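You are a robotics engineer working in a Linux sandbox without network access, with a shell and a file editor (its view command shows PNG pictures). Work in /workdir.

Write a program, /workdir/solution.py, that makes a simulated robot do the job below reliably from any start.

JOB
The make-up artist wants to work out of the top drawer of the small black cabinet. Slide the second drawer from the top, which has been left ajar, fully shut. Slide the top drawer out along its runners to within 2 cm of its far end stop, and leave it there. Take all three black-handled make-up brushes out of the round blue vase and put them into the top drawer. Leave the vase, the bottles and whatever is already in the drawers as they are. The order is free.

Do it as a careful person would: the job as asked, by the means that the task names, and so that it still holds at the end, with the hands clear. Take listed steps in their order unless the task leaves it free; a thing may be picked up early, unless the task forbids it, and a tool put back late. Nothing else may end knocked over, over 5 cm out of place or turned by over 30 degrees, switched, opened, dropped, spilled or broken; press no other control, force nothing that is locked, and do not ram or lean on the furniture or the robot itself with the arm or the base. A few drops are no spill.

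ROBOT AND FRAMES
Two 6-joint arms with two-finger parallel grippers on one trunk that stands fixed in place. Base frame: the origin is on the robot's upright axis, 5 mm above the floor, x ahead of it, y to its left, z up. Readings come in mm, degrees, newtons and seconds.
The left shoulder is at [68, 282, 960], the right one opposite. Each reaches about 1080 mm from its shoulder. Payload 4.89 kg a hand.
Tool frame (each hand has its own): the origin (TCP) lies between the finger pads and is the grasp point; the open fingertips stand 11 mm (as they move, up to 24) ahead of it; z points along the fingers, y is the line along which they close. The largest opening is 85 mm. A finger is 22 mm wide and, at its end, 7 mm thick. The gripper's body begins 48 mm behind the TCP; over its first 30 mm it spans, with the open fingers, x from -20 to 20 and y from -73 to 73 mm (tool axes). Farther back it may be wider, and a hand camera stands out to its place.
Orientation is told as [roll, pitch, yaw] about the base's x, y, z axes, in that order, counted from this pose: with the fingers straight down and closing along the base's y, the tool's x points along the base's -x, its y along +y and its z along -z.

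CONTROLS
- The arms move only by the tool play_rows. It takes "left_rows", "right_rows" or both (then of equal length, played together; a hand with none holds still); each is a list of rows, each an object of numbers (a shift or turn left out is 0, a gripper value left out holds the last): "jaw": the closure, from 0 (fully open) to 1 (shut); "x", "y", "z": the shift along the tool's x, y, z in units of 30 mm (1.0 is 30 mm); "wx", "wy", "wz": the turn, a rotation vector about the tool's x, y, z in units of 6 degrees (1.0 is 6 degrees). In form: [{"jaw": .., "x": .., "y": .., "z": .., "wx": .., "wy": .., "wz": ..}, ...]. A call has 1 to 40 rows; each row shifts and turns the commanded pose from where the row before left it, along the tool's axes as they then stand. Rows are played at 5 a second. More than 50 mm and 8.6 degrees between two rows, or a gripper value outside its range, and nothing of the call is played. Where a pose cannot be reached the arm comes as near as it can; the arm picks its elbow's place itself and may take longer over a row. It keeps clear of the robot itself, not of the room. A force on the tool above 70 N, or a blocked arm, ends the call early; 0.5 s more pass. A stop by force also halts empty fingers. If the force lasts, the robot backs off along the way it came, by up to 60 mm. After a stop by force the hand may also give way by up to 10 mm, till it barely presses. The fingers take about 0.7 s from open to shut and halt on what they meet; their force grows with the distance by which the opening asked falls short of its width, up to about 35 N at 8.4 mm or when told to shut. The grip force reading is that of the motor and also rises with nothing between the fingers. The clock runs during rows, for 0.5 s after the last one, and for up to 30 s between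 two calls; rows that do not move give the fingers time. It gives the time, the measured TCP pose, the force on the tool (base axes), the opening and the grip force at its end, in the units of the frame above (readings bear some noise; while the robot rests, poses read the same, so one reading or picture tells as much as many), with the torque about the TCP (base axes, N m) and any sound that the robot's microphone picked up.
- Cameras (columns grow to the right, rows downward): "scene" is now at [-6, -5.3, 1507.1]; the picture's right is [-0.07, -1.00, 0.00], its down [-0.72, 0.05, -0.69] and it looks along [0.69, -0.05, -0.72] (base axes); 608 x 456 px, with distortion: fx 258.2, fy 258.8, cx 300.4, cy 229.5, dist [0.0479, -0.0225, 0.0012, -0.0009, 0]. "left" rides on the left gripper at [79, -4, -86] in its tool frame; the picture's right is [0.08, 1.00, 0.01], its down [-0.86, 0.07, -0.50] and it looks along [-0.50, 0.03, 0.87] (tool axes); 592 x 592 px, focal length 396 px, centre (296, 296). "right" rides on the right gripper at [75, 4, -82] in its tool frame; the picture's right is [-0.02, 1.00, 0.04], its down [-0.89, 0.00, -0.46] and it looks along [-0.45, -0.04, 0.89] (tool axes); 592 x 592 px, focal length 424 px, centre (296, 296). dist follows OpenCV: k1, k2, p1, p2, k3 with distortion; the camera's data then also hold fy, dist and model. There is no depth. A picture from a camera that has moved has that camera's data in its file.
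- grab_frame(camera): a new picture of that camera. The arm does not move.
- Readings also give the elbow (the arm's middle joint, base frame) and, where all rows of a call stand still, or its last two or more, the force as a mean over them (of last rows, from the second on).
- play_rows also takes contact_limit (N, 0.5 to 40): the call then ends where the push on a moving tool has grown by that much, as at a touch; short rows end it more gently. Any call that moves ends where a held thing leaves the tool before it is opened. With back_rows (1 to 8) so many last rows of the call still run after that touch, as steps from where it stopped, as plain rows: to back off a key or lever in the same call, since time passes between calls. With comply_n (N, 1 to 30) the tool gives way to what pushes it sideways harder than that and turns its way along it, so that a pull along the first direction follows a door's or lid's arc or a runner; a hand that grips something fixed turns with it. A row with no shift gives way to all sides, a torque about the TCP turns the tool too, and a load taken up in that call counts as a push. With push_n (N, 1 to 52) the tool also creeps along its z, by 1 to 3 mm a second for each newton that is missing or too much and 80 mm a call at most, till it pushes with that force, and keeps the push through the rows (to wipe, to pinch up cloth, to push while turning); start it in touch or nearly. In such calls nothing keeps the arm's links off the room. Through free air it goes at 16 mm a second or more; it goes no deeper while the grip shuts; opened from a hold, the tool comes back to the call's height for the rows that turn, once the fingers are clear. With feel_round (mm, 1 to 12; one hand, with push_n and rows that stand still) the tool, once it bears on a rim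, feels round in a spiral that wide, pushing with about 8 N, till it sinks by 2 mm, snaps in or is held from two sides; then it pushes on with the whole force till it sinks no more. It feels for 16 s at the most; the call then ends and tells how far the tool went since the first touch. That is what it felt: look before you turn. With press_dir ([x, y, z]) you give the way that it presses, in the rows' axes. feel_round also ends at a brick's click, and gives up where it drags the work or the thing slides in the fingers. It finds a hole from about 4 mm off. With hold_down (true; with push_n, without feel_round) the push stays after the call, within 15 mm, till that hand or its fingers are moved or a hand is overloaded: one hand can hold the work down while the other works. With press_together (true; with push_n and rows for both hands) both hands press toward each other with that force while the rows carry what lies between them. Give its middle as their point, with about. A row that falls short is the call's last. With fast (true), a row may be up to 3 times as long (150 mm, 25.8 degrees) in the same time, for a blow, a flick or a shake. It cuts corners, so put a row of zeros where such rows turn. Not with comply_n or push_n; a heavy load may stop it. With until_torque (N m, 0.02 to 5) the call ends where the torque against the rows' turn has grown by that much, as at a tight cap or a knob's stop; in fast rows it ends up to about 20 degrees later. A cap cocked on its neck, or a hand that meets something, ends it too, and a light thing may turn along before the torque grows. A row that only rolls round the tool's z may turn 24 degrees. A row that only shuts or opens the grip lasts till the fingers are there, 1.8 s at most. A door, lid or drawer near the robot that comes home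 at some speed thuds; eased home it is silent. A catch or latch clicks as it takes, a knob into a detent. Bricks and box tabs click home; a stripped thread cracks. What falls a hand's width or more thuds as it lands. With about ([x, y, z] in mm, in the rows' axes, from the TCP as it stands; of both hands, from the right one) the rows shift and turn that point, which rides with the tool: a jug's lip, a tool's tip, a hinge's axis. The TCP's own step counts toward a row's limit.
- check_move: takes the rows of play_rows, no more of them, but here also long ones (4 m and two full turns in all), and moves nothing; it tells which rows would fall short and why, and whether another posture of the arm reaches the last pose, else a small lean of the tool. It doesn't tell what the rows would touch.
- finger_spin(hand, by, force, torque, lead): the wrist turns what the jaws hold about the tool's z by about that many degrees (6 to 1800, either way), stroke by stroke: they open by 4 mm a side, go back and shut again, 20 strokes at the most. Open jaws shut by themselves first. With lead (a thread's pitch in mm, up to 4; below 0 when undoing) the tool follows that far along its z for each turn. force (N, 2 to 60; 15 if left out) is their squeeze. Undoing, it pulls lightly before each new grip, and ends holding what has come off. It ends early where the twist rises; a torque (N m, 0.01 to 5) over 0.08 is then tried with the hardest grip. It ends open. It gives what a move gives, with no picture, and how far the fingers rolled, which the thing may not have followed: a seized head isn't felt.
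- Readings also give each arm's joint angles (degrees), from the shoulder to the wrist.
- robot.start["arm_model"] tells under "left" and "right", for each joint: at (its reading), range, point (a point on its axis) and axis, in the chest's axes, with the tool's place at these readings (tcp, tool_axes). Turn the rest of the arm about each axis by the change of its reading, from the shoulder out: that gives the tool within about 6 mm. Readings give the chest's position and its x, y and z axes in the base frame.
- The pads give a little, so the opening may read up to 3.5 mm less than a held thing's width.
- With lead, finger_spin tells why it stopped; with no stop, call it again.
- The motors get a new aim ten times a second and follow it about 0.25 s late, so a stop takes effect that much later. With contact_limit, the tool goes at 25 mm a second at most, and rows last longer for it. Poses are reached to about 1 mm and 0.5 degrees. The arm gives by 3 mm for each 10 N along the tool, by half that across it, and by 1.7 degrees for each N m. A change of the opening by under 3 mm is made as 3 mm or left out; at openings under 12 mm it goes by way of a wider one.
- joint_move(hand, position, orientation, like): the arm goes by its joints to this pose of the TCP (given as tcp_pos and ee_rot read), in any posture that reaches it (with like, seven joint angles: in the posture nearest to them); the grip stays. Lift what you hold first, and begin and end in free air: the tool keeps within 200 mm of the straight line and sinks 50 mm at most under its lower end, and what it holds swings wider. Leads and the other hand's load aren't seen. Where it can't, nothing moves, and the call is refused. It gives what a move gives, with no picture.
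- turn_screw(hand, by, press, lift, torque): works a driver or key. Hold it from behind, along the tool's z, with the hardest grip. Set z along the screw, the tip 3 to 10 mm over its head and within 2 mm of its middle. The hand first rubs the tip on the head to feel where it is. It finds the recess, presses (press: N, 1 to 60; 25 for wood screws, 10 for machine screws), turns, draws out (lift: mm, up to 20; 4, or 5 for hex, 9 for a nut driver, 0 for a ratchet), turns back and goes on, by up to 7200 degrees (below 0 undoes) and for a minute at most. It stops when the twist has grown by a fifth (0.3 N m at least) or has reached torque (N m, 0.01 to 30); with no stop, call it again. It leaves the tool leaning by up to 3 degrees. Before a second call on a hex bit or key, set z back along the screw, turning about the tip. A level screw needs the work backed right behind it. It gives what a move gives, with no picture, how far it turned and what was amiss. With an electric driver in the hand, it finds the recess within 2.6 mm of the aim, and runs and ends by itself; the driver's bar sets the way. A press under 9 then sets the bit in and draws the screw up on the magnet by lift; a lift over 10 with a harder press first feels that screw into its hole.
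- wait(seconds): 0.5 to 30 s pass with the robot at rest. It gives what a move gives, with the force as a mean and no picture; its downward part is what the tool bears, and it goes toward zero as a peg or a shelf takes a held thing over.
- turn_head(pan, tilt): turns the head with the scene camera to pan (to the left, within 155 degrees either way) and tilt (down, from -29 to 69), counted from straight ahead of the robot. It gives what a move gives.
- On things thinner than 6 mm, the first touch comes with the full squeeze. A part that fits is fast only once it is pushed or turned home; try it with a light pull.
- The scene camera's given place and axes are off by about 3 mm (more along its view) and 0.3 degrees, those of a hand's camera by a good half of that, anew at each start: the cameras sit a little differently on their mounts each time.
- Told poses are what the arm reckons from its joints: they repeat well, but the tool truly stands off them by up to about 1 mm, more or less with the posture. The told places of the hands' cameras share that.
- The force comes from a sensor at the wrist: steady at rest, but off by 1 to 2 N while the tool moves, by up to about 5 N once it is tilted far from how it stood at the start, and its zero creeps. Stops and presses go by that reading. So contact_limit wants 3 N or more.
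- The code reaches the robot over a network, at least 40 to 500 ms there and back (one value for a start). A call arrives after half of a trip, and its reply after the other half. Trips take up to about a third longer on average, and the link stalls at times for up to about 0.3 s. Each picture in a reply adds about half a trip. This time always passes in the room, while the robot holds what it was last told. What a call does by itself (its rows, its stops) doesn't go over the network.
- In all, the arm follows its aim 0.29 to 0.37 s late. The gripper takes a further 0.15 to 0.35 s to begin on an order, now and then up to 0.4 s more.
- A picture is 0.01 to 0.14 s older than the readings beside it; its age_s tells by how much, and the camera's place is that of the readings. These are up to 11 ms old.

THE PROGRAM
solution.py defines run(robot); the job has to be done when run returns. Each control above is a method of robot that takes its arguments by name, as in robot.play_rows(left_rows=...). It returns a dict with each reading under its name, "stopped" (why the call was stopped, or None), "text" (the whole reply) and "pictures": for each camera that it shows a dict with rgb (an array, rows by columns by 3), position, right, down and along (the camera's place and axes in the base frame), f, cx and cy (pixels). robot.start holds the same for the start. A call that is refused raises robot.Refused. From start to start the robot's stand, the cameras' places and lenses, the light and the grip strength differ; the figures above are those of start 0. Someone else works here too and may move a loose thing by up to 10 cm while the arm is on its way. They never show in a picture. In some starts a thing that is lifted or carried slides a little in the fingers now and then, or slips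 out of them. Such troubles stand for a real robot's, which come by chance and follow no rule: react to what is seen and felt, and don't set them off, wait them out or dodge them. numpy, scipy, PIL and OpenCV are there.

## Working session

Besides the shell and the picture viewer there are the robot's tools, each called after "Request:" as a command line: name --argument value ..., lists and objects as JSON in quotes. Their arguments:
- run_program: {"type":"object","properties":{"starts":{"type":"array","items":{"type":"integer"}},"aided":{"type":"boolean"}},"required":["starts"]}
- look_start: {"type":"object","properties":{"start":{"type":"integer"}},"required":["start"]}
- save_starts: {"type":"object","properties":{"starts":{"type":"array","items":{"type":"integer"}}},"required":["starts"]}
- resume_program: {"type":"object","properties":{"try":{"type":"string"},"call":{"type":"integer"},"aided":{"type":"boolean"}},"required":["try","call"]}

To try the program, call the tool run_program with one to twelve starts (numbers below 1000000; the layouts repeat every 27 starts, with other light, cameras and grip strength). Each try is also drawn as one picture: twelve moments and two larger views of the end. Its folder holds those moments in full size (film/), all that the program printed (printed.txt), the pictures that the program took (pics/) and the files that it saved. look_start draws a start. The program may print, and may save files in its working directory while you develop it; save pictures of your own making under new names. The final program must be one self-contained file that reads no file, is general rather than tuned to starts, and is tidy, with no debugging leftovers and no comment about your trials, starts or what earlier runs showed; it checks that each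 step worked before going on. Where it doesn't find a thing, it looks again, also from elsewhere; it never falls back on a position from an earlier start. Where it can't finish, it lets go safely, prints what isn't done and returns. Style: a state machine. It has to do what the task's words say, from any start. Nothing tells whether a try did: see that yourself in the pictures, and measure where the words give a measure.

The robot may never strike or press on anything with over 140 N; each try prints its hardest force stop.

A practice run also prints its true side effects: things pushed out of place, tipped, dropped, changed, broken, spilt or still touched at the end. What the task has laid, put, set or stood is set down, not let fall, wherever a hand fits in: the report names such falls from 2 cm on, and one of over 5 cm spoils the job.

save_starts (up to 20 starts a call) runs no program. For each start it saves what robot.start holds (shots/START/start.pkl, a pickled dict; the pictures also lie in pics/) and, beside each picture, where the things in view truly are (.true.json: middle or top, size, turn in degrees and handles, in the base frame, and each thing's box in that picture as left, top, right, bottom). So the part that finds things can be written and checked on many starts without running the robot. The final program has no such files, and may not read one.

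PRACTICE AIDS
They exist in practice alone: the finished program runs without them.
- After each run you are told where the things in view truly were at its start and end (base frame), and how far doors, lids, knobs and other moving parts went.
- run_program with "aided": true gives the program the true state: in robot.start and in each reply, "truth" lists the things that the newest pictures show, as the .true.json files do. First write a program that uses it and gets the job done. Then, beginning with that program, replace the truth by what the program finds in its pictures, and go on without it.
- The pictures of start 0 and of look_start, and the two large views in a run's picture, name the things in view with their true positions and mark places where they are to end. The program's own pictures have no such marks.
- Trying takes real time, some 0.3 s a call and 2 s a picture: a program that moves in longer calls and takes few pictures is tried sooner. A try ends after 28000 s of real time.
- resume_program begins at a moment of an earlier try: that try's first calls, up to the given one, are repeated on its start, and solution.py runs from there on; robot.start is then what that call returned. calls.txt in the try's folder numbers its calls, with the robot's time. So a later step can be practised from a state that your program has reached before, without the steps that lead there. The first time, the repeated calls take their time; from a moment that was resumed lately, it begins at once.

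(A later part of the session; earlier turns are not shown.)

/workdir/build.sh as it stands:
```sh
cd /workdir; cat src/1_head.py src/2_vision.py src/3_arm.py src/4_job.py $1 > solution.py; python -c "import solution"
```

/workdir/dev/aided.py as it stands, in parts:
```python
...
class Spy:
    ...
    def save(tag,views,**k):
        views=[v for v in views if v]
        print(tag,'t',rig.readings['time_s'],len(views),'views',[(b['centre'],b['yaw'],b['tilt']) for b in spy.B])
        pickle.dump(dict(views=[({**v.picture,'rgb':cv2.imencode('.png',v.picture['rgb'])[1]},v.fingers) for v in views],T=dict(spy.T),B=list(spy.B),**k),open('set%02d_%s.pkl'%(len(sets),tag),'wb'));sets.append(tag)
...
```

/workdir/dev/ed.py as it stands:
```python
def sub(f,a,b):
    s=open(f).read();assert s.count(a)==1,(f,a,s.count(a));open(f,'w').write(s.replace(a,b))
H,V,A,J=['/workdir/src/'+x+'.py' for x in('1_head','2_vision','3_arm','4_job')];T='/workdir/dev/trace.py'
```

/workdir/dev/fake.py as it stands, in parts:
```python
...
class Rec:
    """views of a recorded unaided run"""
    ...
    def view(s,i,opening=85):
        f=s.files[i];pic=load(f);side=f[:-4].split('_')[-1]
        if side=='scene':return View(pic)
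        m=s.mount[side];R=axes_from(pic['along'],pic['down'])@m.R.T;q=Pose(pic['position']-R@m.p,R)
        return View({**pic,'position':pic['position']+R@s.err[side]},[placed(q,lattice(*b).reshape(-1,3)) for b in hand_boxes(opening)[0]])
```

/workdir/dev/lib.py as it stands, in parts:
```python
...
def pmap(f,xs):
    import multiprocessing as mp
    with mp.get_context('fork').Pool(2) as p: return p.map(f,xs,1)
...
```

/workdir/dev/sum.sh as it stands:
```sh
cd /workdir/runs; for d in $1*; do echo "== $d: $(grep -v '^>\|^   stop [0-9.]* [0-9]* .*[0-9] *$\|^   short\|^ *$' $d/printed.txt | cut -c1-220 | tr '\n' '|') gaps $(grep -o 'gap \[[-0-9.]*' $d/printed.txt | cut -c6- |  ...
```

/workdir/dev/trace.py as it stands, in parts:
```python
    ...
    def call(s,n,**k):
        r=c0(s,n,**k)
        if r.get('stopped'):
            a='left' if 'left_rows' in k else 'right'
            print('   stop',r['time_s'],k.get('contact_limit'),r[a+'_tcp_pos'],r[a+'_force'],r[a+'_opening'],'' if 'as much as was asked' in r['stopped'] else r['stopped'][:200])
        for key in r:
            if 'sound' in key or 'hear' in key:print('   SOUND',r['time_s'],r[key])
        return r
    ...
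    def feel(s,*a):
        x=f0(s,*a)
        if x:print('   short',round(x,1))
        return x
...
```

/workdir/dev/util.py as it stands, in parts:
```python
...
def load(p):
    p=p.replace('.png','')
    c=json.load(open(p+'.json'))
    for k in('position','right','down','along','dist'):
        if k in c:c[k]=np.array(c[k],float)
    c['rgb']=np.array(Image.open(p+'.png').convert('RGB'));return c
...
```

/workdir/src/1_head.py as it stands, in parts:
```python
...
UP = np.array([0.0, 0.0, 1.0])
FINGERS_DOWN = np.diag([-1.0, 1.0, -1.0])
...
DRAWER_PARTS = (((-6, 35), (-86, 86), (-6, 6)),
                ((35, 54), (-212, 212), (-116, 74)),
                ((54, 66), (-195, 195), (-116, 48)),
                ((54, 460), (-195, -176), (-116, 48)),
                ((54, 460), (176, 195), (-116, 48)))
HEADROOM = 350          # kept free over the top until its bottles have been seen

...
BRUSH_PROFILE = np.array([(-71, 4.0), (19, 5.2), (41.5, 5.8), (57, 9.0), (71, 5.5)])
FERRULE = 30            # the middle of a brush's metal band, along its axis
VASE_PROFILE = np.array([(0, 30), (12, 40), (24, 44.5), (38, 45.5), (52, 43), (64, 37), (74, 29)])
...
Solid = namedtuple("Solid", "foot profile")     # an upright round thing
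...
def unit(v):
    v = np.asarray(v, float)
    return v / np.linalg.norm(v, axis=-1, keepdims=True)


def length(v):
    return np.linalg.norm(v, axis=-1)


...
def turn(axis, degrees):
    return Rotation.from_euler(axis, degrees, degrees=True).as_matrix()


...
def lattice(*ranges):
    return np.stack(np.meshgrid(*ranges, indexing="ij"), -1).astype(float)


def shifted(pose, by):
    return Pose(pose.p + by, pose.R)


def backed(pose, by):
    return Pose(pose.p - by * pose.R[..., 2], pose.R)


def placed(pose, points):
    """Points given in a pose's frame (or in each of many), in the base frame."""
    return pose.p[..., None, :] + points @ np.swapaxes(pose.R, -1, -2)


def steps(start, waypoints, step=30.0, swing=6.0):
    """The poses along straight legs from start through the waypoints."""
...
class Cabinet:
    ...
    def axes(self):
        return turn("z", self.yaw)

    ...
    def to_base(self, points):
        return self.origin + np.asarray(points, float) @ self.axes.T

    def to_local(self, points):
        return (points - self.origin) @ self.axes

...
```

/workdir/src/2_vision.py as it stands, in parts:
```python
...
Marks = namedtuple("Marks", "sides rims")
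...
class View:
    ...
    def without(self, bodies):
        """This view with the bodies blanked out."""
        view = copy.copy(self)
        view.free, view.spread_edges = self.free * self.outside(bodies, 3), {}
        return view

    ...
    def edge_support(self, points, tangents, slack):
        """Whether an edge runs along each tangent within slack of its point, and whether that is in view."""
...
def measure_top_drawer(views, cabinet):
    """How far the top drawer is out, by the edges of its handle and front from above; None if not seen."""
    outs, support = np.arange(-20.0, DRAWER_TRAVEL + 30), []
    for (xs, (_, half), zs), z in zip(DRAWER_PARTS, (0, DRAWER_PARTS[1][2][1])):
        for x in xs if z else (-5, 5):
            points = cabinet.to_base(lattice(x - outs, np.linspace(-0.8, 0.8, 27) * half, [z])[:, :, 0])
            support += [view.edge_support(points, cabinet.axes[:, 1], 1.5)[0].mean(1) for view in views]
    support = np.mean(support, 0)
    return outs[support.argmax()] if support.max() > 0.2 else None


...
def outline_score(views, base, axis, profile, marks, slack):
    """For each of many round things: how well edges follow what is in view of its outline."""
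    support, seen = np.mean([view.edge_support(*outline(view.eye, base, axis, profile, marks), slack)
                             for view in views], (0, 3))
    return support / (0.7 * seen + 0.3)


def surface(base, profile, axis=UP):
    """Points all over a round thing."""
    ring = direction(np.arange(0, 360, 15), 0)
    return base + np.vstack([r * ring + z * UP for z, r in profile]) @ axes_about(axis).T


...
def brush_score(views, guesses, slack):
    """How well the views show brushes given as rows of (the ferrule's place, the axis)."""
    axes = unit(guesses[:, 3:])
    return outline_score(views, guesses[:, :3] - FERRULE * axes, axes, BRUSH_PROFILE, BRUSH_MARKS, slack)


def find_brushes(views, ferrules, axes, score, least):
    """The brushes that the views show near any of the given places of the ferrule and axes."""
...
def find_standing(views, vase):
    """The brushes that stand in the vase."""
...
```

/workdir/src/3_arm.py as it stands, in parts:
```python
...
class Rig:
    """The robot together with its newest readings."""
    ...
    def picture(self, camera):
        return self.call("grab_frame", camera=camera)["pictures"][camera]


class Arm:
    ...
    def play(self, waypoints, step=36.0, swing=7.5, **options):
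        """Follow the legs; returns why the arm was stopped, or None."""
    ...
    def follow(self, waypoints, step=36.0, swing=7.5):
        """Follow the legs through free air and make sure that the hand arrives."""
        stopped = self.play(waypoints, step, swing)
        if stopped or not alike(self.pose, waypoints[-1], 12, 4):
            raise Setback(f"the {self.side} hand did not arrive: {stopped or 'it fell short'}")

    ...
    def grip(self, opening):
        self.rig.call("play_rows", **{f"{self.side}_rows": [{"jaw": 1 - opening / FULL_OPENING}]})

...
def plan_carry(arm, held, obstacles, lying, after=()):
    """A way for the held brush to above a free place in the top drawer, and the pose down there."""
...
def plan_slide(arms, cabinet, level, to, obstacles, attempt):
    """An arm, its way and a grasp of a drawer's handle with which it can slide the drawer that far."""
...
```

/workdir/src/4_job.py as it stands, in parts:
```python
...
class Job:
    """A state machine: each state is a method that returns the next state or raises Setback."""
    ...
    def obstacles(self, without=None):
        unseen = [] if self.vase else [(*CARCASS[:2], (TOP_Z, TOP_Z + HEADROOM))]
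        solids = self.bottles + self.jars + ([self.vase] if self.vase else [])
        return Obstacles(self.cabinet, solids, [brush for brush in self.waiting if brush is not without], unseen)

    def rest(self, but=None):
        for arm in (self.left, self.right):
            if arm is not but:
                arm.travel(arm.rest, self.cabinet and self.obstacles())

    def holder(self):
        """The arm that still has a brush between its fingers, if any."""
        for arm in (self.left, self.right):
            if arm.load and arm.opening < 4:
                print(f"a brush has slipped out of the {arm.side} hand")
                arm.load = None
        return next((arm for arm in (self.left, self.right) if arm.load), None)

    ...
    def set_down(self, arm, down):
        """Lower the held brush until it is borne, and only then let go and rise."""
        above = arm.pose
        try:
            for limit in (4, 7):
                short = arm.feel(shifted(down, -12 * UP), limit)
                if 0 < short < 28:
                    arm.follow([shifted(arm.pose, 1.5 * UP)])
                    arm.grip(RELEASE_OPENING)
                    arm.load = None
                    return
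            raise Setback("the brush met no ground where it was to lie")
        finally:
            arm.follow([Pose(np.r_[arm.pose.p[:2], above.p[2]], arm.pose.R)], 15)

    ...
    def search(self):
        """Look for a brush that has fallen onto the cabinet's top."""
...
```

View /workdir/dev/m.png

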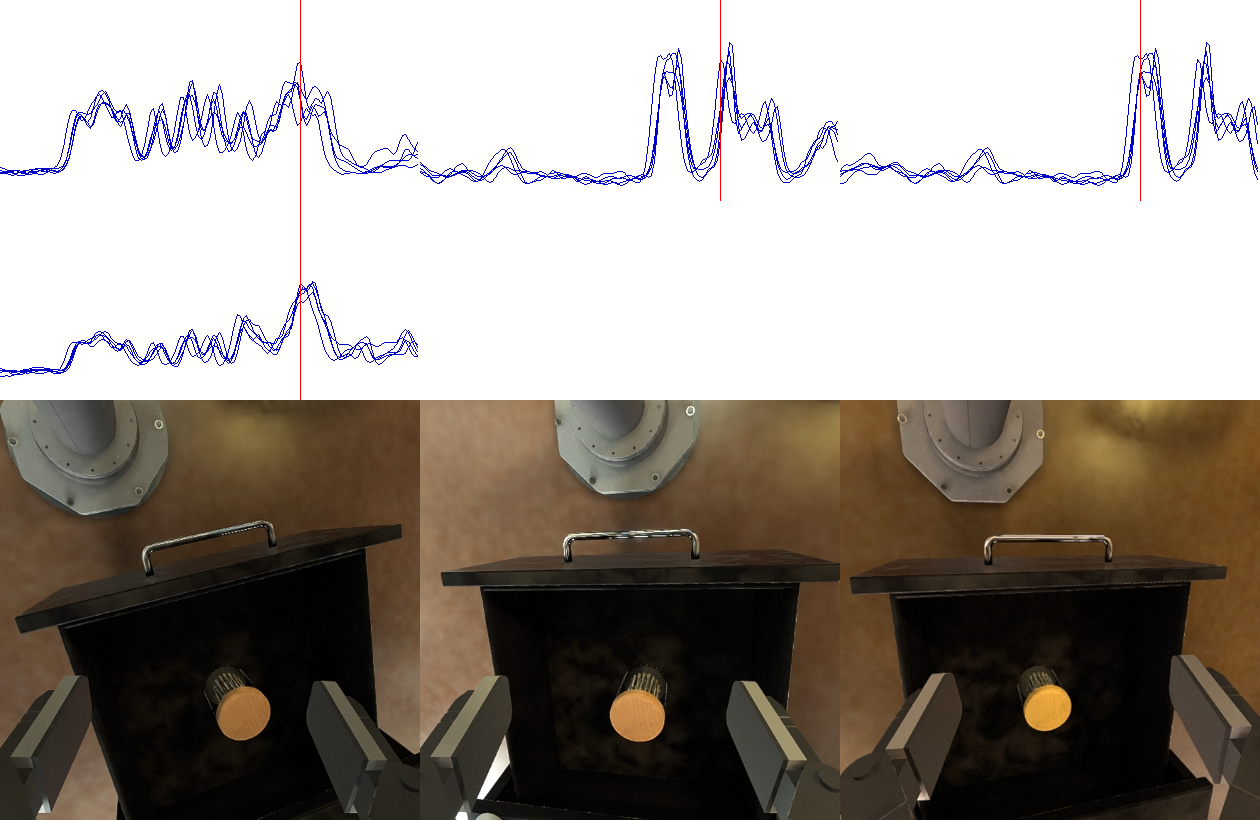

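```bash
cd /workdir/dev && python - <<'EOF'
from ed import *
sub(V,'''    for (xs, (_, half), zs), z in zip(DRAWER_PARTS, (0, DRAWER_PARTS[1][2][1])):
        for x in xs if z else (-5, 5):
            points = cabinet.to_base(lattice(x - outs, np.linspace(-0.8, 0.8, 27) * half, [z])[:, :, 0])
            support += [view.edge_support(points, cabinet.axes[:, 1], 1.5)[0].mean(1) for view in views]
    support = np.mean(support, 0)
    return outs[support.argmax()] if support.max() > 0.2 else None
''','''    for x, half, z in FRONT_EDGES:
        points = cabinet.to_base(lattice(x - outs, np.linspace(-half, half, 27), [z])[:, :, 0])
        support += [view.edge_support(points, cabinet.axes[:, 1], 1.5)[0].mean(1) for view in views]
    support = np.mean(support, 0)
    return outs[support.argmax()] if support.max() > 0.25 else None
''')
sub(H,"HEADROOM =","FRONT_EDGES = ((-5, 68, 0), (5, 68, 0), (33, 170, 74), (52, 170, 74))       # x, half the length, z\nHEADROOM =")
EOF
cd ..; sed 's/ *$//' runs/016_start84/printed.txt | cut -c1-250 | sed -n 7,22p; ls runs/016_start84/film; awk '$2>165 && $2<215' runs/016_start84/calls.txt | tr '\n' ';'
```

```text
> survey_drawer 92.0 cpu1 [665.9 147.7 662.1] laid
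> survey_top 109.1 cpu5
> survey_vase 129.5 cpu7 [841.7   1.2 864.1] [826 116 150   1] [780  45 126   1] [929  -2 236   1] [842 292 215   0] [947 108 246   0] [1090   70  277    0] [1064    0  158    0] [1089  170  251    0] [983 179 215   0] [999  39 116   0] pres 0.57 0.5
> pick 155.8 cpu3 pres b0.36 v0.57 right [852.1 -18.8 939.2] head 62 tilt 64 gap [14.8] 11.2
   stop 175.0 4 [564.0, 92.8, 698.8] [2.1, -1.0, 0.8] 10.8
   short 23.2
> lay 179.5 cpu2
> survey_drawer 191.0 cpu1 [665.8 147.5 662.1] laid [555.4 119.7 668.9]
> survey_vase 206.8 cpu1 pres v0.44 0.58 0.52 0.42 [853.   20.4 939.3] [819.4   1.7 939.1]
> pick 225.9 cpu2 pres b0.34 v0.57 nan right [819.4   1.7 939.1] head 107 tilt 72 gap [15.3] 11.2
   stop 240.9 4 [579.2, 225.6, 690.0] [0.5, -0.6, -0.6] 10.8
   short 15.2
> lay 245.6 cpu1
> survey_drawer 258.8 cpu2 [666.2 148.1 662.1] laid [555.6 119.7 668.9] [606.2 228.1 668.4]
> survey_vase 275.9 cpu1 pres v0.50 0.61 0.50 0.38 [853.7  20.5 939.1]
> pick 290.8 cpu1 pres b0.42 v0.62 0.34 nan right [853.7  20.5 939.1] head 58 tilt 67 gap [15.] 11.2
00_0s.png
01_20s.png
02_44s.png
03_80s.png
04_91s.png
05_114s.png
06_138s.png
07_177s.png
08_210s.png
09_263s.png
10_309s.png
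11_346s.png
113 167.9 s play_rows;114 169.2 s play_rows;115 175.0 s play_rows;116 175.9 s play_rows;117 177.2 s play_rows;118 179.5 s play_rows;119 181.0 s play_rows;120 181.1 s check_move;121 184.5 s play_rows;122 185.6 s wait;123 185.7 s grab_frame;124 185.8 s check_move;125 187.3 s play_rows;126 188.4 s wait;127 188.5 s grab_frame;128 188.7 s check_move;129 189.9 s play_rows;130 191.0 s wait;131 191.1 s grab_frame;132 192.1 s check_move;133 194.7 s play_rows;134 195.7 s wait;135 195.8 s grab_frame;136 196.0 s check_move;137 198.8 s play_rows;138 199.8 s wait;139 199.9 s grab_frame;140 200.1 s check_move;141 201.9 s play_rows;142 203.0 s wait;143 203.1 s grab_frame;144 203.2 s check_move;145 205.8 s play_rows;146 206.8 s wait;147 206.9 s grab_frame;148 208.8 s check_move;149 209.9 s check_move;150 211.4 s play_rows;
```

```bash
cd /workdir && cat > dev/res_held.py <<'EOF'
def run(robot):
    import pickle
    np.set_printoptions(precision=2,suppress=True)
    rig=Rig(robot)
    for c in('right','scene'): rig.picture(c)
    r=robot.start;print(r['right_tcp_pos'],r['right_ee_rot'],r['right_opening'],'arm_model' in r)
    R=turn('xyz',r['right_ee_rot'])@FINGERS_DOWN
    row=lambda d:dict(zip('xyz',(R.T@np.array([0,0,d])/30).tolist()))
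    r=robot.play_rows(right_rows=[row((702-r['right_tcp_pos'][2])/20)]*20)
    for i in range(9):
        r=robot.play_rows(right_rows=[row(-2),row(0),row(0)]);print(r['right_tcp_pos'],r['right_mean force'],r['right_wrist_torque'],r['right_opening'])
        if i%4==0:rig.picture('right')
    print(' '*3000)
EOF
sh build.sh dev/res_held.py
```

```text
(no output)
```

Request:
resume_program --try "016_start84" --call 114

```text
start 84: the program ran to its end; ended at 187 s after 15 calls; force stops 0; side effects: cabinet drawer4 is still touched; makeup brush is still touched; picture: runs/018_start84/film.png
truly, at the start (base frame, mm): black cabinet second drawer middle [760.0, 150.0, 524.0], slid to 138.9 (shut 0.0, open 300.0); black cabinet top drawer middle [899.0, 155.0, 713.0], slid to 0.0 (shut 0.0, open 300.0); make-up brush middle [820.0, 1.0, 939.0], turned 179.0 degrees; make-up brush middle [853.0, 19.0, 939.0], turned 59.0 degrees; make-up brush middle [852.0, -19.0, 939.0], turned -61.0 degrees; smoothing lotion bottle middle [844.0, 292.0, 971.0], turned 143.0 degrees; mousse bottle middle [781.0, 45.0, 927.0], turned -58.0 degrees; scalp tonic bottle middle [827.0, 116.0, 938.0], turned 4.0 degrees; globe vase middle [842.0, 1.0, 900.0], turned -1.0 degrees
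truly, at the end (base frame, mm): black cabinet second drawer middle [899.0, 155.0, 524.0], slid to 0.1 (shut 0.0, open 300.0); black cabinet top drawer middle [599.0, 144.0, 713.0], slid to 300.0 (shut 0.0, open 300.0); make-up brush middle [820.0, 1.0, 939.0], turned 179.0 degrees; inside of the black cabinet top drawer top [667.0, 147.0, 661.0], turned 2.0 degrees; make-up brush middle [853.0, 19.0, 939.0], turned 59.0 degrees; make-up brush middle [556.0, 117.0, 669.0], turned -165.0 degrees; cotton bud pot middle [667.0, 147.0, 705.0], turned 2.0 degrees; mousse bottle middle [781.0, 45.0, 927.0], turned -58.0 degrees; globe vase middle [842.0, 1.0, 900.0], turned -1.0 degrees; scalp tonic bottle middle [827.0, 116.0, 938.0], turned 4.0 degrees; smoothing lotion bottle middle [844.0, 292.0, 971.0], turned 143.0 degrees
truly, parts that move: black cabinet second drawer slides from 0 (shut) to 300 (open) mm: 138.9 at the start, 0.1 to 139.3 on the way, 0.1 at the end; black cabinet top drawer slides from 0 (shut) to 300 (open) mm: 0 at the start, 0 to 300 on the way, 300 at the end; black cabinet third drawer slides from 0 (shut) to 300 (open) mm: 0 at the start, 0 to 0 on the way, 0 at the end
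```

```bash
cd /workdir && d=$(ls -d runs/*_start84 | tail -1); echo $d; sed 's/ *$//' $d/printed.txt; ls $d/pics | tail -12; python - <<EOF
import glob,cv2,numpy as np
f=sorted(glob.glob('$d/pics/*.png'))[-5:]
i=[cv2.resize(cv2.imread(x),(500,500)) for x in f if 'right' in x]
cv2.imwrite('dev/m.png',np.vstack([np.hstack(i[:2]),np.hstack(i[2:4])]))
EOF
```

```text
runs/018_start84
[564.0, 92.0, 818.6] [-0.3, 26.1, -73.3] 10.8 True
[563.8, 91.5, 700.2] [1.95, -0.34, 1.04] [0.06, 0.22, 0.11] 10.8
[563.8, 90.7, 698.4] [1.56, -0.05, 2.4] [0.3, 0.29, 0.1] 10.8
[563.9, 90.2, 696.2] [1.44, -0.62, 3.6] [0.25, 0.21, 0.09] 10.8
[563.9, 90.0, 693.6] [1.11, -0.76, 3.37] [0.29, 0.22, 0.07] 10.8
[564.0, 90.3, 692.0] [1.05, -1.7, 3.66] [0.33, 0.14, 0.04] 10.8
[564.2, 89.6, 689.7] [1.25, -0.23, 3.59] [0.28, 0.18, 0.06] 10.8
[564.0, 90.1, 688.1] [1.39, -1.58, 3.69] [0.27, 0.18, 0.07] 10.8
[563.9, 90.1, 687.7] [0.01, -0.29, 7.99] [0.22, 0.15, 0.07] 10.8
[563.9, 90.1, 687.7] [-1.11, -0.69, 11.2] [0.23, 0.12, 0.05] 10.8

138_right.json
138_right.png
139_scene.json
139_scene.png
142_right.json
142_right.png
148_right.json
148_right.png
153_right.json
153_right.png
```

View /workdir/dev/m.png

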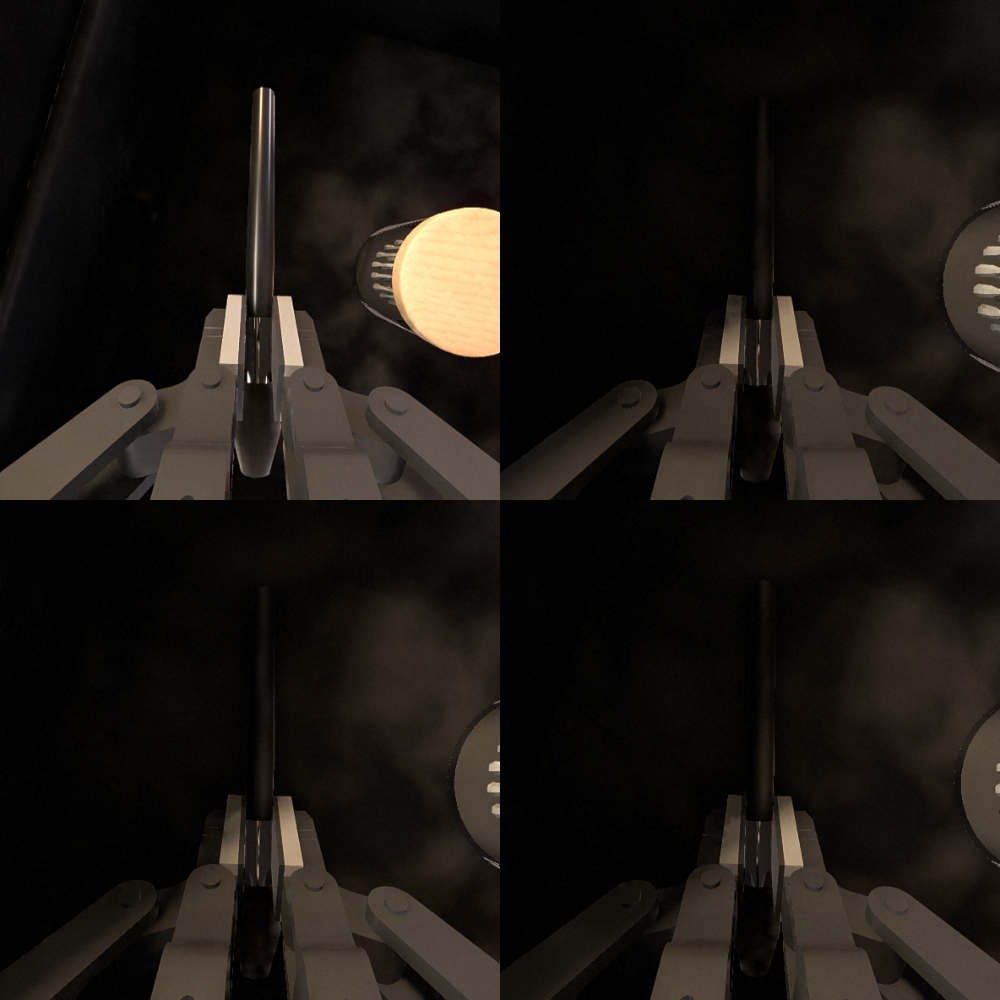

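```bash
cd /workdir/dev && python - <<'EOF'
from ed import *
sub(J,'''            for limit in (4, 7):
                short = arm.feel(shifted(down, -12 * UP), limit)
                if 0 < short < 28:
''','''            for limit, early in ((4, 5), (8, 16)):      # the firmer push levels a brush that hangs askew
                if 0 < arm.feel(shifted(down, -12 * UP), limit) < 12 + early:
''')
EOF
cat > fault.py <<'EOF'
def _fault():
    n=[0];lay0=Job.lay;chk0=Job.check_top
    def lay(s):
        n[0]+=1;arm=s.holder()
        if n[0]==1 and arm:
            print('FAULT release over vase');arm.follow([shifted(arm.pose,-45*UP)]);arm.grip(20);arm.follow([shifted(arm.pose,60*UP)]);arm.grip(0)
        if n[0]==3 and arm:
            way,down=plan_carry(arm,arm.load,s.obstacles(),s.laid);st=steps(arm.pose,way,10,3)
            k=next(i for i,p in enumerate(st) if s.cabinet.to_local(placed(p,arm.load.centre[None])[0])[0]<95)
            print('FAULT release on the way',st[k].p);arm.follow(st[:k+1]);arm.grip(30);s.rig.call('wait',seconds=1);arm.grip(0)
        return lay0(s)
    def chk(s):
        if not s.setbacks['check_top']:
            print('FAULT push drawer');c=s.cabinet
            arm,way,g=plan_slide((s.left,s.right),c,0,260,s.obstacles(),0);s.rest(but=arm);arm.grip(34);arm.follow(way+[g]);arm.grip(0)
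            arm.play([shifted(g,40*c.axes[:,0])],4);arm.grip(34);arm.follow([backed(arm.pose,35)]);arm.follow([shifted(arm.pose,150*UP)])
        return chk0(s)
    Job.lay=lay;Job.check_top=chk
_fault()
EOF
cd ..; sh build.sh "dev/trace.py dev/fault.py"
```

```text
(no output)
```

Request:
run_program --starts '[90,91,92,94]' --aided true

```text
start 90: the program ran to its end; ended at 766 s after 517 calls; force stops 0; side effects: makeup brush was dropped, not set down; make-up brush was let fall 15 cm into its place; picture: runs/019_start90/film.png
truly, at the start (base frame, mm): black cabinet second drawer middle [720.0, 127.0, 531.0], slid to 98.1 (shut 0.0, open 300.0); black cabinet top drawer middle [818.0, 134.0, 721.0], slid to 0.0 (shut 0.0, open 300.0); make-up brush middle [747.0, -23.0, 946.0], turned -179.0 degrees; make-up brush middle [774.0, 5.0, 946.0], turned 76.0 degrees; make-up brush middle [784.0, -32.0, 946.0], turned -44.0 degrees; mousse bottle middle [698.0, -36.0, 937.0], turned -36.0 degrees; globe vase middle [769.0, -16.0, 907.0], turned 16.0 degrees; volume lotion bottle middle [855.0, -24.0, 986.0], turned -6.0 degrees; scalp tonic bottle middle [786.0, 119.0, 945.0], turned -51.0 degrees; smoothing lotion bottle middle [788.0, 222.0, 978.0], turned 44.0 degrees; texture lotion bottle middle [860.0, 108.0, 991.0], turned 26.0 degrees; tea tree lotion bottle middle [919.0, 20.0, 940.0], turned 9.0 degrees
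truly, at the end (base frame, mm): black cabinet second drawer middle [818.0, 134.0, 531.0], slid to 0.0 (shut 0.0, open 300.0); black cabinet top drawer middle [519.0, 111.0, 721.0], slid to 300.0 (shut 0.0, open 300.0); make-up brush middle [499.0, 148.0, 675.0], turned -161.0 degrees; inside of the black cabinet top drawer top [587.0, 116.0, 668.0], turned 4.0 degrees; make-up brush middle [785.0, 74.0, 877.0], turned 95.0 degrees; make-up brush middle [509.0, 29.0, 675.0], turned -96.0 degrees
truly, parts that move: black cabinet second drawer slides from 0 (shut) to 300 (open) mm: 98.1 at the start, 0 to 98.9 on the way, 0 at the end; black cabinet top drawer slides from 0 (shut) to 300 (open) mm: 0 at the start, 0 to 300 on the way, 300 at the end; black cabinet third drawer slides from 0 (shut) to 300 (open) mm: 0 at the start, 0 to 0 on the way, 0 at the end

start 91: the program ran to its end; ended at 465 s after 348 calls; force stops 0; side effects: none; picture: runs/019_start91/film.png
truly, at the start (base frame, mm): black cabinet second drawer middle [738.0, 111.0, 525.0], slid to 108.2 (shut 0.0, open 300.0); black cabinet top drawer middle [847.0, 112.0, 715.0], slid to 0.0 (shut 0.0, open 300.0); make-up brush middle [767.0, -51.0, 940.0], turned -163.0 degrees; make-up brush middle [793.0, -23.0, 940.0], turned 76.0 degrees; make-up brush middle [804.0, -60.0, 940.0], turned -43.0 degrees; smoothing lotion bottle middle [761.0, 186.0, 971.0], turned 43.0 degrees; mousse bottle middle [721.0, -5.0, 924.0], turned -42.0 degrees; scalp tonic bottle middle [803.0, 121.0, 942.0], turned -44.0 degrees; globe vase middle [788.0, -45.0, 901.0], turned 17.0 degrees
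truly, at the end (base frame, mm): black cabinet second drawer middle [847.0, 112.0, 525.0], slid to 0.0 (shut 0.0, open 300.0); black cabinet top drawer middle [547.0, 108.0, 715.0], slid to 300.0 (shut 0.0, open 300.0); inside of the black cabinet top drawer top [614.0, 109.0, 662.0], turned 1.0 degrees; make-up brush middle [560.0, 34.0, 669.0], turned -92.0 degrees; make-up brush middle [543.0, 152.0, 669.0], turned 118.0 degrees
truly, parts that move: black cabinet second drawer slides from 0 (shut) to 300 (open) mm: 108.2 at the start, -0 to 108.9 on the way, 0 at the end; black cabinet top drawer slides from 0 (shut) to 300 (open) mm: 0 at the start, 0 to 300 on the way, 300 at the end; black cabinet third drawer slides from 0 (shut) to 300 (open) mm: 0 at the start, 0 to 0 on the way, 0 at the end

start 92: the program ran to its end; ended at 723 s after 615 calls; force stops 0; side effects: makeup brush was dropped, not set down; make-up brush was let fall 16 cm into its place; picture: runs/019_start92/film.png
truly, at the start (base frame, mm): black cabinet second drawer middle [692.0, 24.0, 529.0], slid to 132.6 (shut 0.0, open 300.0); black cabinet top drawer middle [825.0, 14.0, 718.0], slid to 0.0 (shut 0.0, open 300.0); make-up brush middle [733.0, -131.0, 944.0], turned 165.0 degrees; make-up brush middle [770.0, -121.0, 944.0], turned 45.0 degrees; make-up brush middle [760.0, -158.0, 944.0], turned -75.0 degrees; mousse bottle middle [683.0, -94.0, 929.0], turned -75.0 degrees; globe vase middle [754.0, -137.0, 905.0], turned -15.0 degrees; smoothing lotion bottle middle [823.0, 147.0, 976.0], turned 64.0 degrees; scalp tonic bottle middle [749.0, 18.0, 944.0], turned -53.0 degrees; volume lotion bottle middle [838.0, -147.0, 986.0], turned -14.0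 degrees; texture lotion bottle middle [828.0, -47.0, 979.0], turned 0.0 degrees; tea tree lotion bottle middle [908.0, -123.0, 938.0], turned 12.0 degrees
truly, at the end (base frame, mm): black cabinet second drawer middle [825.0, 14.0, 529.0], slid to 0.0 (shut 0.0, open 300.0); black cabinet top drawer middle [525.0, 36.0, 718.0], slid to 300.0 (shut 0.0, open 300.0); make-up brush middle [507.0, 39.0, 673.0], turned -169.0 degrees; inside of the black cabinet top drawer top [593.0, 31.0, 665.0], turned -4.0 degrees; make-up brush middle [787.0, -70.0, 875.0], turned -114.0 degrees; make-up brush middle [487.0, -40.0, 673.0], turned -152.0 degrees
truly, parts that move: black cabinet second drawer slides from 0 (shut) to 300 (open) mm: 132.6 at the start, 0 to 134.2 on the way, 0 at the end; black cabinet top drawer slides from 0 (shut) to 300 (open) mm: 0 at the start, 0 to 300 on the way, 300 at the end; black cabinet third drawer slides from 0 (shut) to 300 (open) mm: 0 at the start, 0 to 0 on the way, 0 at the end

start 94: the program ran to its end; ended at 681 s after 452 calls; force stops 0; side effects: makeup brush was dropped, not set down; make-up brush was let fall 13 cm into its place; picture: runs/019_start94/film.png
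truly, at the start (base frame, mm): black cabinet second drawer middle [728.0, 126.0, 522.0], slid to 142.1 (shut 0.0, open 300.0); black cabinet top drawer middle [870.0, 120.0, 711.0], slid to 0.0 (shut 0.0, open 300.0); make-up brush middle [779.0, -26.0, 937.0], turned 177.0 degrees; make-up brush middle [813.0, -9.0, 937.0], turned 57.0 degrees; make-up brush middle [811.0, -47.0, 937.0], turned -63.0 degrees; smoothing lotion bottle middle [776.0, 267.0, 965.0], turned 69.0 degrees; mousse bottle middle [729.0, -34.0, 926.0], turned -43.0 degrees; scalp tonic bottle middle [844.0, 114.0, 941.0], turned -45.0 degrees; globe vase middle [801.0, -27.0, 898.0], turned -3.0 degrees
truly, at the end (base frame, mm): black cabinet second drawer middle [869.0, 120.0, 522.0], slid to 0.2 (shut 0.0, open 300.0); black cabinet top drawer middle [570.0, 133.0, 711.0], slid to 300.0 (shut 0.0, open 300.0); inside of the black cabinet top drawer top [637.0, 130.0, 658.0], turned -3.0 degrees; make-up brush middle [790.0, -18.0, 925.0], turned -171.0 degrees
truly, parts that move: black cabinet second drawer slides from 0 (shut) to 300 (open) mm: 142.1 at the start, 0.2 to 142.9 on the way, 0.2 at the end; black cabinet top drawer slides from 0 (shut) to 300 (open) mm: 0 at the start, 0 to 300 on the way, 300 at the end; black cabinet third drawer slides from 0 (shut) to 300 (open) mm: 0 at the start, 0 to 0 on the way, 0 at the end
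```

```bash
cd /workdir && sh dev/sum.sh 019
```

```text
== 019_start90: FAULT release over vase|a brush has slipped out of the right hand|lay: there is no brush in the hand|FAULT release on the way [ 713.3   11.1 1079.2]|   SOUND 344.6 thud|a brush has slipped out of the right hand|lay: there is no brush in the hand|pick: there is no room for the fingers at any brush|pick: there is no room for the fingers at any brush|search: a brush is neither in the vase, nor in the drawer, nor on the top|pick: there is no room for the fingers at any brush|search: a brush is neither in the vase, nor in the drawer, nor on the top|search: a brush is neither in the vase, nor in the drawer, nor on the top|FAULT push drawer|check_top: the top drawer is not seen at its stop|Not done: 1 of the brushes not seen in the top drawer| gaps 13.4 7.5 10.2 10. 10.2 0. 0.  short 11.7 11.4  limits 20 20 4 4 20 
== 019_start91: FAULT release over vase|a brush has slipped out of the right hand|lay: there is no brush in the hand|FAULT release on the way [ 746.8  -64.  1066.3]|a brush has slipped out of the right hand|lay: there is no brush in the hand|FAULT push drawer|check_top: the top drawer is not seen at its stop|Done.| gaps 14. 11.7 15.2 13.9  short 12.3 12.3  limits 20 20 30 4 4 20 
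== 019_start92: FAULT release over vase|a brush has slipped out of the right hand|lay: there is no brush in the hand|FAULT release on the way [ 713.4 -105.5 1077.8]|a brush has slipped out of the right hand|lay: there is no brush in the hand|pick: there is no room for the fingers at any brush|pick: there is no room for the fingers at any brush|pick: there is no room for the fingers at any brush|pick: there is no room for the fingers at any brush|pick: there is no room for the fingers at any brush|pick: there is no room for the fingers at any brush|pick: there is no room for the fingers at any brush|pick: there is no room for the fingers at any brush|pick: there is no room for the fingers at any brush|FAULT push drawer|check_top: the top drawer is not seen at its stop|Not done: 1 of the brushes not seen in the top drawer| gaps 14.3 13.9 13.7 0.2 0.2 0.2 0.2 0.2 0.2 0.2 0.2 0.2 0.2  short 11.7 11.9  limits 20 20 4 4 20 
== 019_start94:    SOUND 54.8 thud|FAULT release over vase|a brush has slipped out of the right hand|lay: there is no brush in the hand|FAULT release on the way [ 754.8   10.6 1108.4]|   SOUND 356.5 thud|a brush has slipped out of the right hand|lay: there is no brush in the hand|search: a brush is neither in the vase, nor in the drawer, nor on the top|search: a brush is neither in the vase, nor in the drawer, nor on the top|search: a brush is neither in the vase, nor in the drawer, nor on the top|FAULT push drawer|check_top: the top drawer is not seen at its stop|Not done: 1 of the brushes not seen in the top drawer| gaps 13.7 6.8 14. 1.6  short 11.6 13.3  limits 20 20 4 4 20 
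```

```bash
cd /workdir && sed 's/ *$//' runs/019_start94/printed.txt | cut -c1-200 | sed -n 8,45p; awk '$2>350 && $2<520 && /grab/' runs/019_start94/calls.txt | tr '\n' ';'; ls runs/019_start94/pics | grep -c png; grep -c grab runs/019_start94/calls.txt
```

```text
> survey_top 135.8 cpu4
> survey_vase 158.1 cpu7 [801.2 -27.8 861.6] [844 114 157   1] [728 -34 129   1] [905 -51 224   1] [910  41 228   1] [1090   77  277    0] [1004  -47  141    0] [776 267 206   0] [1001  211  266    0]
> pick 188.2 cpu4 pres b0.32 v0.53 nan right [810.6 -47.2 935.8] head 101 tilt 68 gap [13.7] 11.2
FAULT release over vase
a brush has slipped out of the right hand
> lay 195.3 cpu0
lay: there is no brush in the hand
> survey_drawer 210.7 cpu1 [636.6 129.7 659.6] laid
> survey_vase 228.1 cpu1 pres v0.42 0.57 0.51 0.41 0.37 [778.8 -26.  935.9] [812.5  -9.7 935.8] [803.2 -42.3 925.3]
> pick 252.1 cpu3 pres b0.43 v0.60 0.43 nan right [778.8 -26.  935.9] head 113 tilt 46 gap [6.8] 10.4
   stop 271.6 4 [507.4, 65.5, 684.3] [1.2, 1.0, 1.1] 10.4
   short 11.6
> lay 277.2 cpu1
> survey_drawer 291.0 cpu1 [636.8 129.9 659.6] laid [488.6  38.6 666.3]
> survey_vase 309.6 cpu1 pres v0.45 0.59 0.52 0.43 0.37 [812.6  -9.  935.8] [806.9 -41.1 924.5]
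> pick 349.2 cpu17 pres b0.33 v0.43 0.47 right [812.6  -9.  935.8] head -23 tilt 48 gap [14.] 11.2
FAULT release on the way [ 754.8   10.6 1108.4]
   SOUND 356.5 thud
a brush has slipped out of the right hand
> lay 361.4 cpu0
lay: there is no brush in the hand
> survey_drawer 375.3 cpu1 [636.6 129.9 659.6] laid [488.9  38.5 666.4]
> survey_vase 393.6 cpu1 pres v0.48 0.55 0.55 0.43 0.40 [802.9 -43.4 924.1]
> pick 414.3 cpu1 pres b0.34 v0.35 0.39 nan right [802.9 -43.4 924.1] head -20 tilt 9 gap [1.6] 11.2
   stop 429.7 4 [515.5, 205.7, 694.4] [1.5, 0.6, -1.6] 11.2
   short 13.3
> lay 435.1 cpu1
> survey_drawer 448.7 cpu1 [636.5 129.9 659.6] laid [488.4  38.6 666.5] [498.3 233.8 666.3]
> survey_vase 467.4 cpu1 pres v0.51 0.57 0.57 0.44 0.40
> search 484.3 cpu1
search: a brush is neither in the vase, nor in the drawer, nor on the top
> survey_drawer 498.2 cpu1 [637.  129.6 659.6] laid [489.   38.2 666. ] [498.5 233.7 666.3]
> survey_vase 517.1 cpu1 pres v0.47 0.59 0.52 0.40 0.43
> search 537.5 cpu1
search: a brush is neither in the vase, nor in the drawer, nor on the top
> survey_drawer 552.4 cpu1 [636.6 130.1 659.6] laid [488.6  38.5 666.3] [498.3 234.1 666.4]
> survey_vase 572.5 cpu1 pres v0.54 0.62 0.56 0.47 0.38
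> search 592.8 cpu1
226 368.2 s grab_frame;230 371.9 s grab_frame;234 375.6 s grab_frame;238 381.8 s grab_frame;242 386.1 s grab_frame;246 390.1 s grab_frame;250 394.0 s grab_frame;257 405.2 s grab_frame;272 441.6 s grab_frame;276 445.4 s grab_frame;280 449.1 s grab_frame;284 455.4 s grab_frame;288 459.8 s grab_frame;292 463.7 s grab_frame;296 467.7 s grab_frame;300 473.0 s grab_frame;304 476.9 s grab_frame;308 480.9 s grab_frame;312 484.6 s grab_frame;316 490.7 s grab_frame;320 494.4 s grab_frame;324 498.5 s grab_frame;328 504.1 s grab_frame;332 508.0 s grab_frame;336 511.9 s grab_frame;340 517.5 s grab_frame;89
86
```

```bash
cd /workdir/dev && cat >> fake.py <<'EOF'
def at(R,t):
    ts=[float(l.split()[1]) for l in open(R.r+'/calls.txt') if 'grab' in l]
    return int(np.argmin(np.abs(np.array(ts)-t)))-2
EOF
cat > t94.py <<'EOF'
from fake import *
R=Rec('/workdir/runs/019_start94');k=at(R,467.7)
V=[R.view(i) for i in range(k-3,k+1)]
Image.fromarray((np.hstack([v.rgb[60:380,140:460] for v in V])*255).astype('u1')).save('m.png')
EOF
python t94.py
```

```text
(no output)
```

View /workdir/dev/m.png

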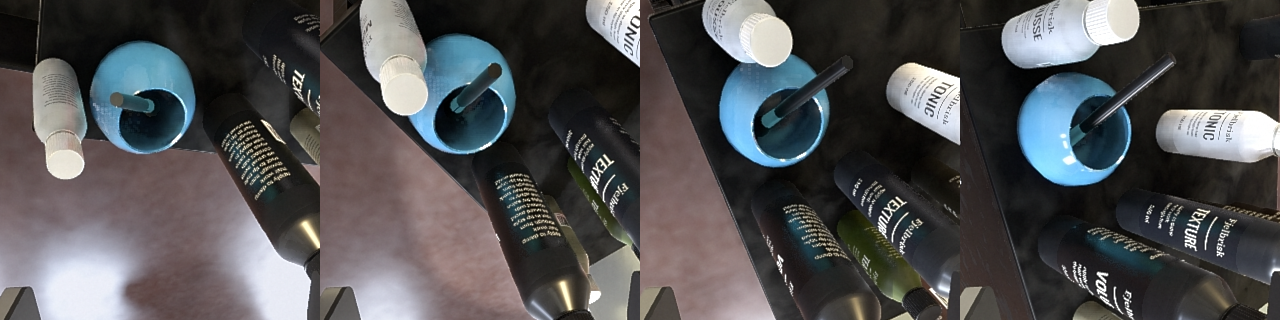

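```bash
cd /workdir/dev && cat > t_up.py <<'EOF'
from fake import *
STEM_PROFILE=np.array([(0,5.0),(71,4.0)]);STEM_MARKS=Marks((0.25,0.4,0.55,0.7,0.82,0.94),((1,25),(1,155)))
def stem(views,g,slack):
    a=unit(g[:,3:]);return outline_score(views,g[:,:3]-FERRULE*a,a,STEM_PROFILE,STEM_MARKS,slack)
def one(r):
    R=Rec(r);out=[]
    m=re.search(r'> survey_vase \S+ \S+ \[(.*?)\]',R.txt)
    if not m:return r,out
    vase=Solid(np.array([float(x) for x in m[1].split()]),VASE_PROFILE)
    for t in re.findall(r'> survey_vase (\S+)',R.txt)[:6]:
        k=at(R,float(t)+.2);V=[R.view(i) for i in range(k-3,k+1)]
        up=find_standing(V,vase)
        G=np.array([np.r_[b.centre+FERRULE*b.axis,b.axis] for b in up]).reshape(-1,6)
        W=[v.without([surface(b.centre,p+(0,1),b.axis) for b in up for p in(BRUSH_PROFILE[:3],BRUSH_PROFILE[2:])]) for v in V]
        def within(radius, step, z):
            points = lattice(*[np.arange(-radius, radius + 1, step)] * 2, [z]).reshape(-1, 3)
            return points[length(points[:, :2]) <= radius]
        feet, mouths = within(28, 7, 6), within(25, 1.7, 74);axes = unit(mouths[:, None] - feet)
        b=find_brushes(W,vase.foot+feet+101*axes,axes,stem,0.)[0];g=np.r_[b.centre+FERRULE*b.axis,b.axis][None]
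        out.append('%d:%s %.2f%s'%(len(up),'(%.2f/%.2f)'%(brush_score(V,G,.8).min(),(stem(V,G,.8)/brush_score(V,G,.8)).max()) if up else '',stem(W,g,.8)[0],b.centre if stem(W,g,.8)[0]>.45 else ''))
    return r,out
for r,o in pmap(one,sorted(glob.glob('/workdir/runs/01[69]_*'))):print(r[-11:],' | '.join(o))
EOF
time python t_up.py
```

```text
016_start54 3:(0.46/0.90) 0.28 | 2:(0.50/0.79) 0.20 | 1:(0.53/0.79) 0.18 | 0: 0.23
016_start60 3:(0.42/0.95) 0.22 | 2:(0.42/0.96) 0.23 | 1:(0.49/0.75) 0.26 | 0: 0.18
016_start65 3:(0.44/0.81) 0.21 | 2:(0.46/0.84) 0.25 | 1:(0.51/0.75) 0.21 | 0: 0.21
016_start66 3:(0.45/0.82) 0.27 | 2:(0.46/0.86) 0.22 | 1:(0.46/0.84) 0.23 | 0: 0.19
016_start81 3:(0.40/0.92) 0.21 | 2:(0.42/0.87) 0.17 | 1:(0.49/0.76) 0.20 | 0: 0.19
016_start82 3:(0.42/0.91) 0.28 | 2:(0.44/0.88) 0.25 | 1:(0.43/0.78) 0.22 | 0: 0.23
016_start83 3:(0.44/0.82) 0.21 | 2:(0.50/0.81) 0.20 | 1:(0.53/0.74) 0.18 | 0: 0.20
016_start84 3:(0.42/0.92) 0.21 | 2:(0.44/0.85) 0.26 | 1:(0.49/0.75) 0.21 | 0: 0.17
016_start85 
016_start86 3:(0.41/0.86) 0.18 | 2:(0.40/0.97) 0.21 | 1:(0.47/0.71) 0.23 | 0: 0.18
016_start88 3:(0.44/0.92) 0.21 | 2:(0.45/0.91) 0.23 | 1:(0.46/0.90) 0.25 | 0: 0.23
016_start89 3:(0.45/0.83) 0.19 | 2:(0.45/0.81) 0.18 | 1:(0.47/0.71) 0.17 | 0: 0.16
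019_start90 3:(0.46/0.83) 0.26 | 3:(0.39/0.87) 0.24 | 2:(0.42/0.80) 0.21 | 1:(0.52/0.69) 0.20 | 1:(0.48/0.77) 0.24 | 1:(0.49/0.67) 0.26
019_start91 3:(0.44/0.96) 0.22 | 3:(0.44/0.89) 0.25 | 2:(0.48/0.85) 0.28 | 1:(0.53/0.77) 0.22 | 0: 0.22
019_start92 3:(0.43/0.86) 0.20 | 3:(0.35/0.87) 0.25 | 2:(0.38/0.81) 0.21 | 1:(0.43/0.86) 0.16 | 0: 0.19 | 0: 0.19
019_start94 3:(0.45/0.85) 0.25 | 3:(0.38/0.98) 0.21 | 2:(0.41/0.85) 0.22 | 1:(0.45/0.96) 0.49[787.7 -18.3 926.2] | 0: 0.57[789.4 -18.8 925.2] | 0: 0.54[788.8 -17.8 924.6]
real	0m59.568s
user	1m51.380s
sys	0m1.736s
```

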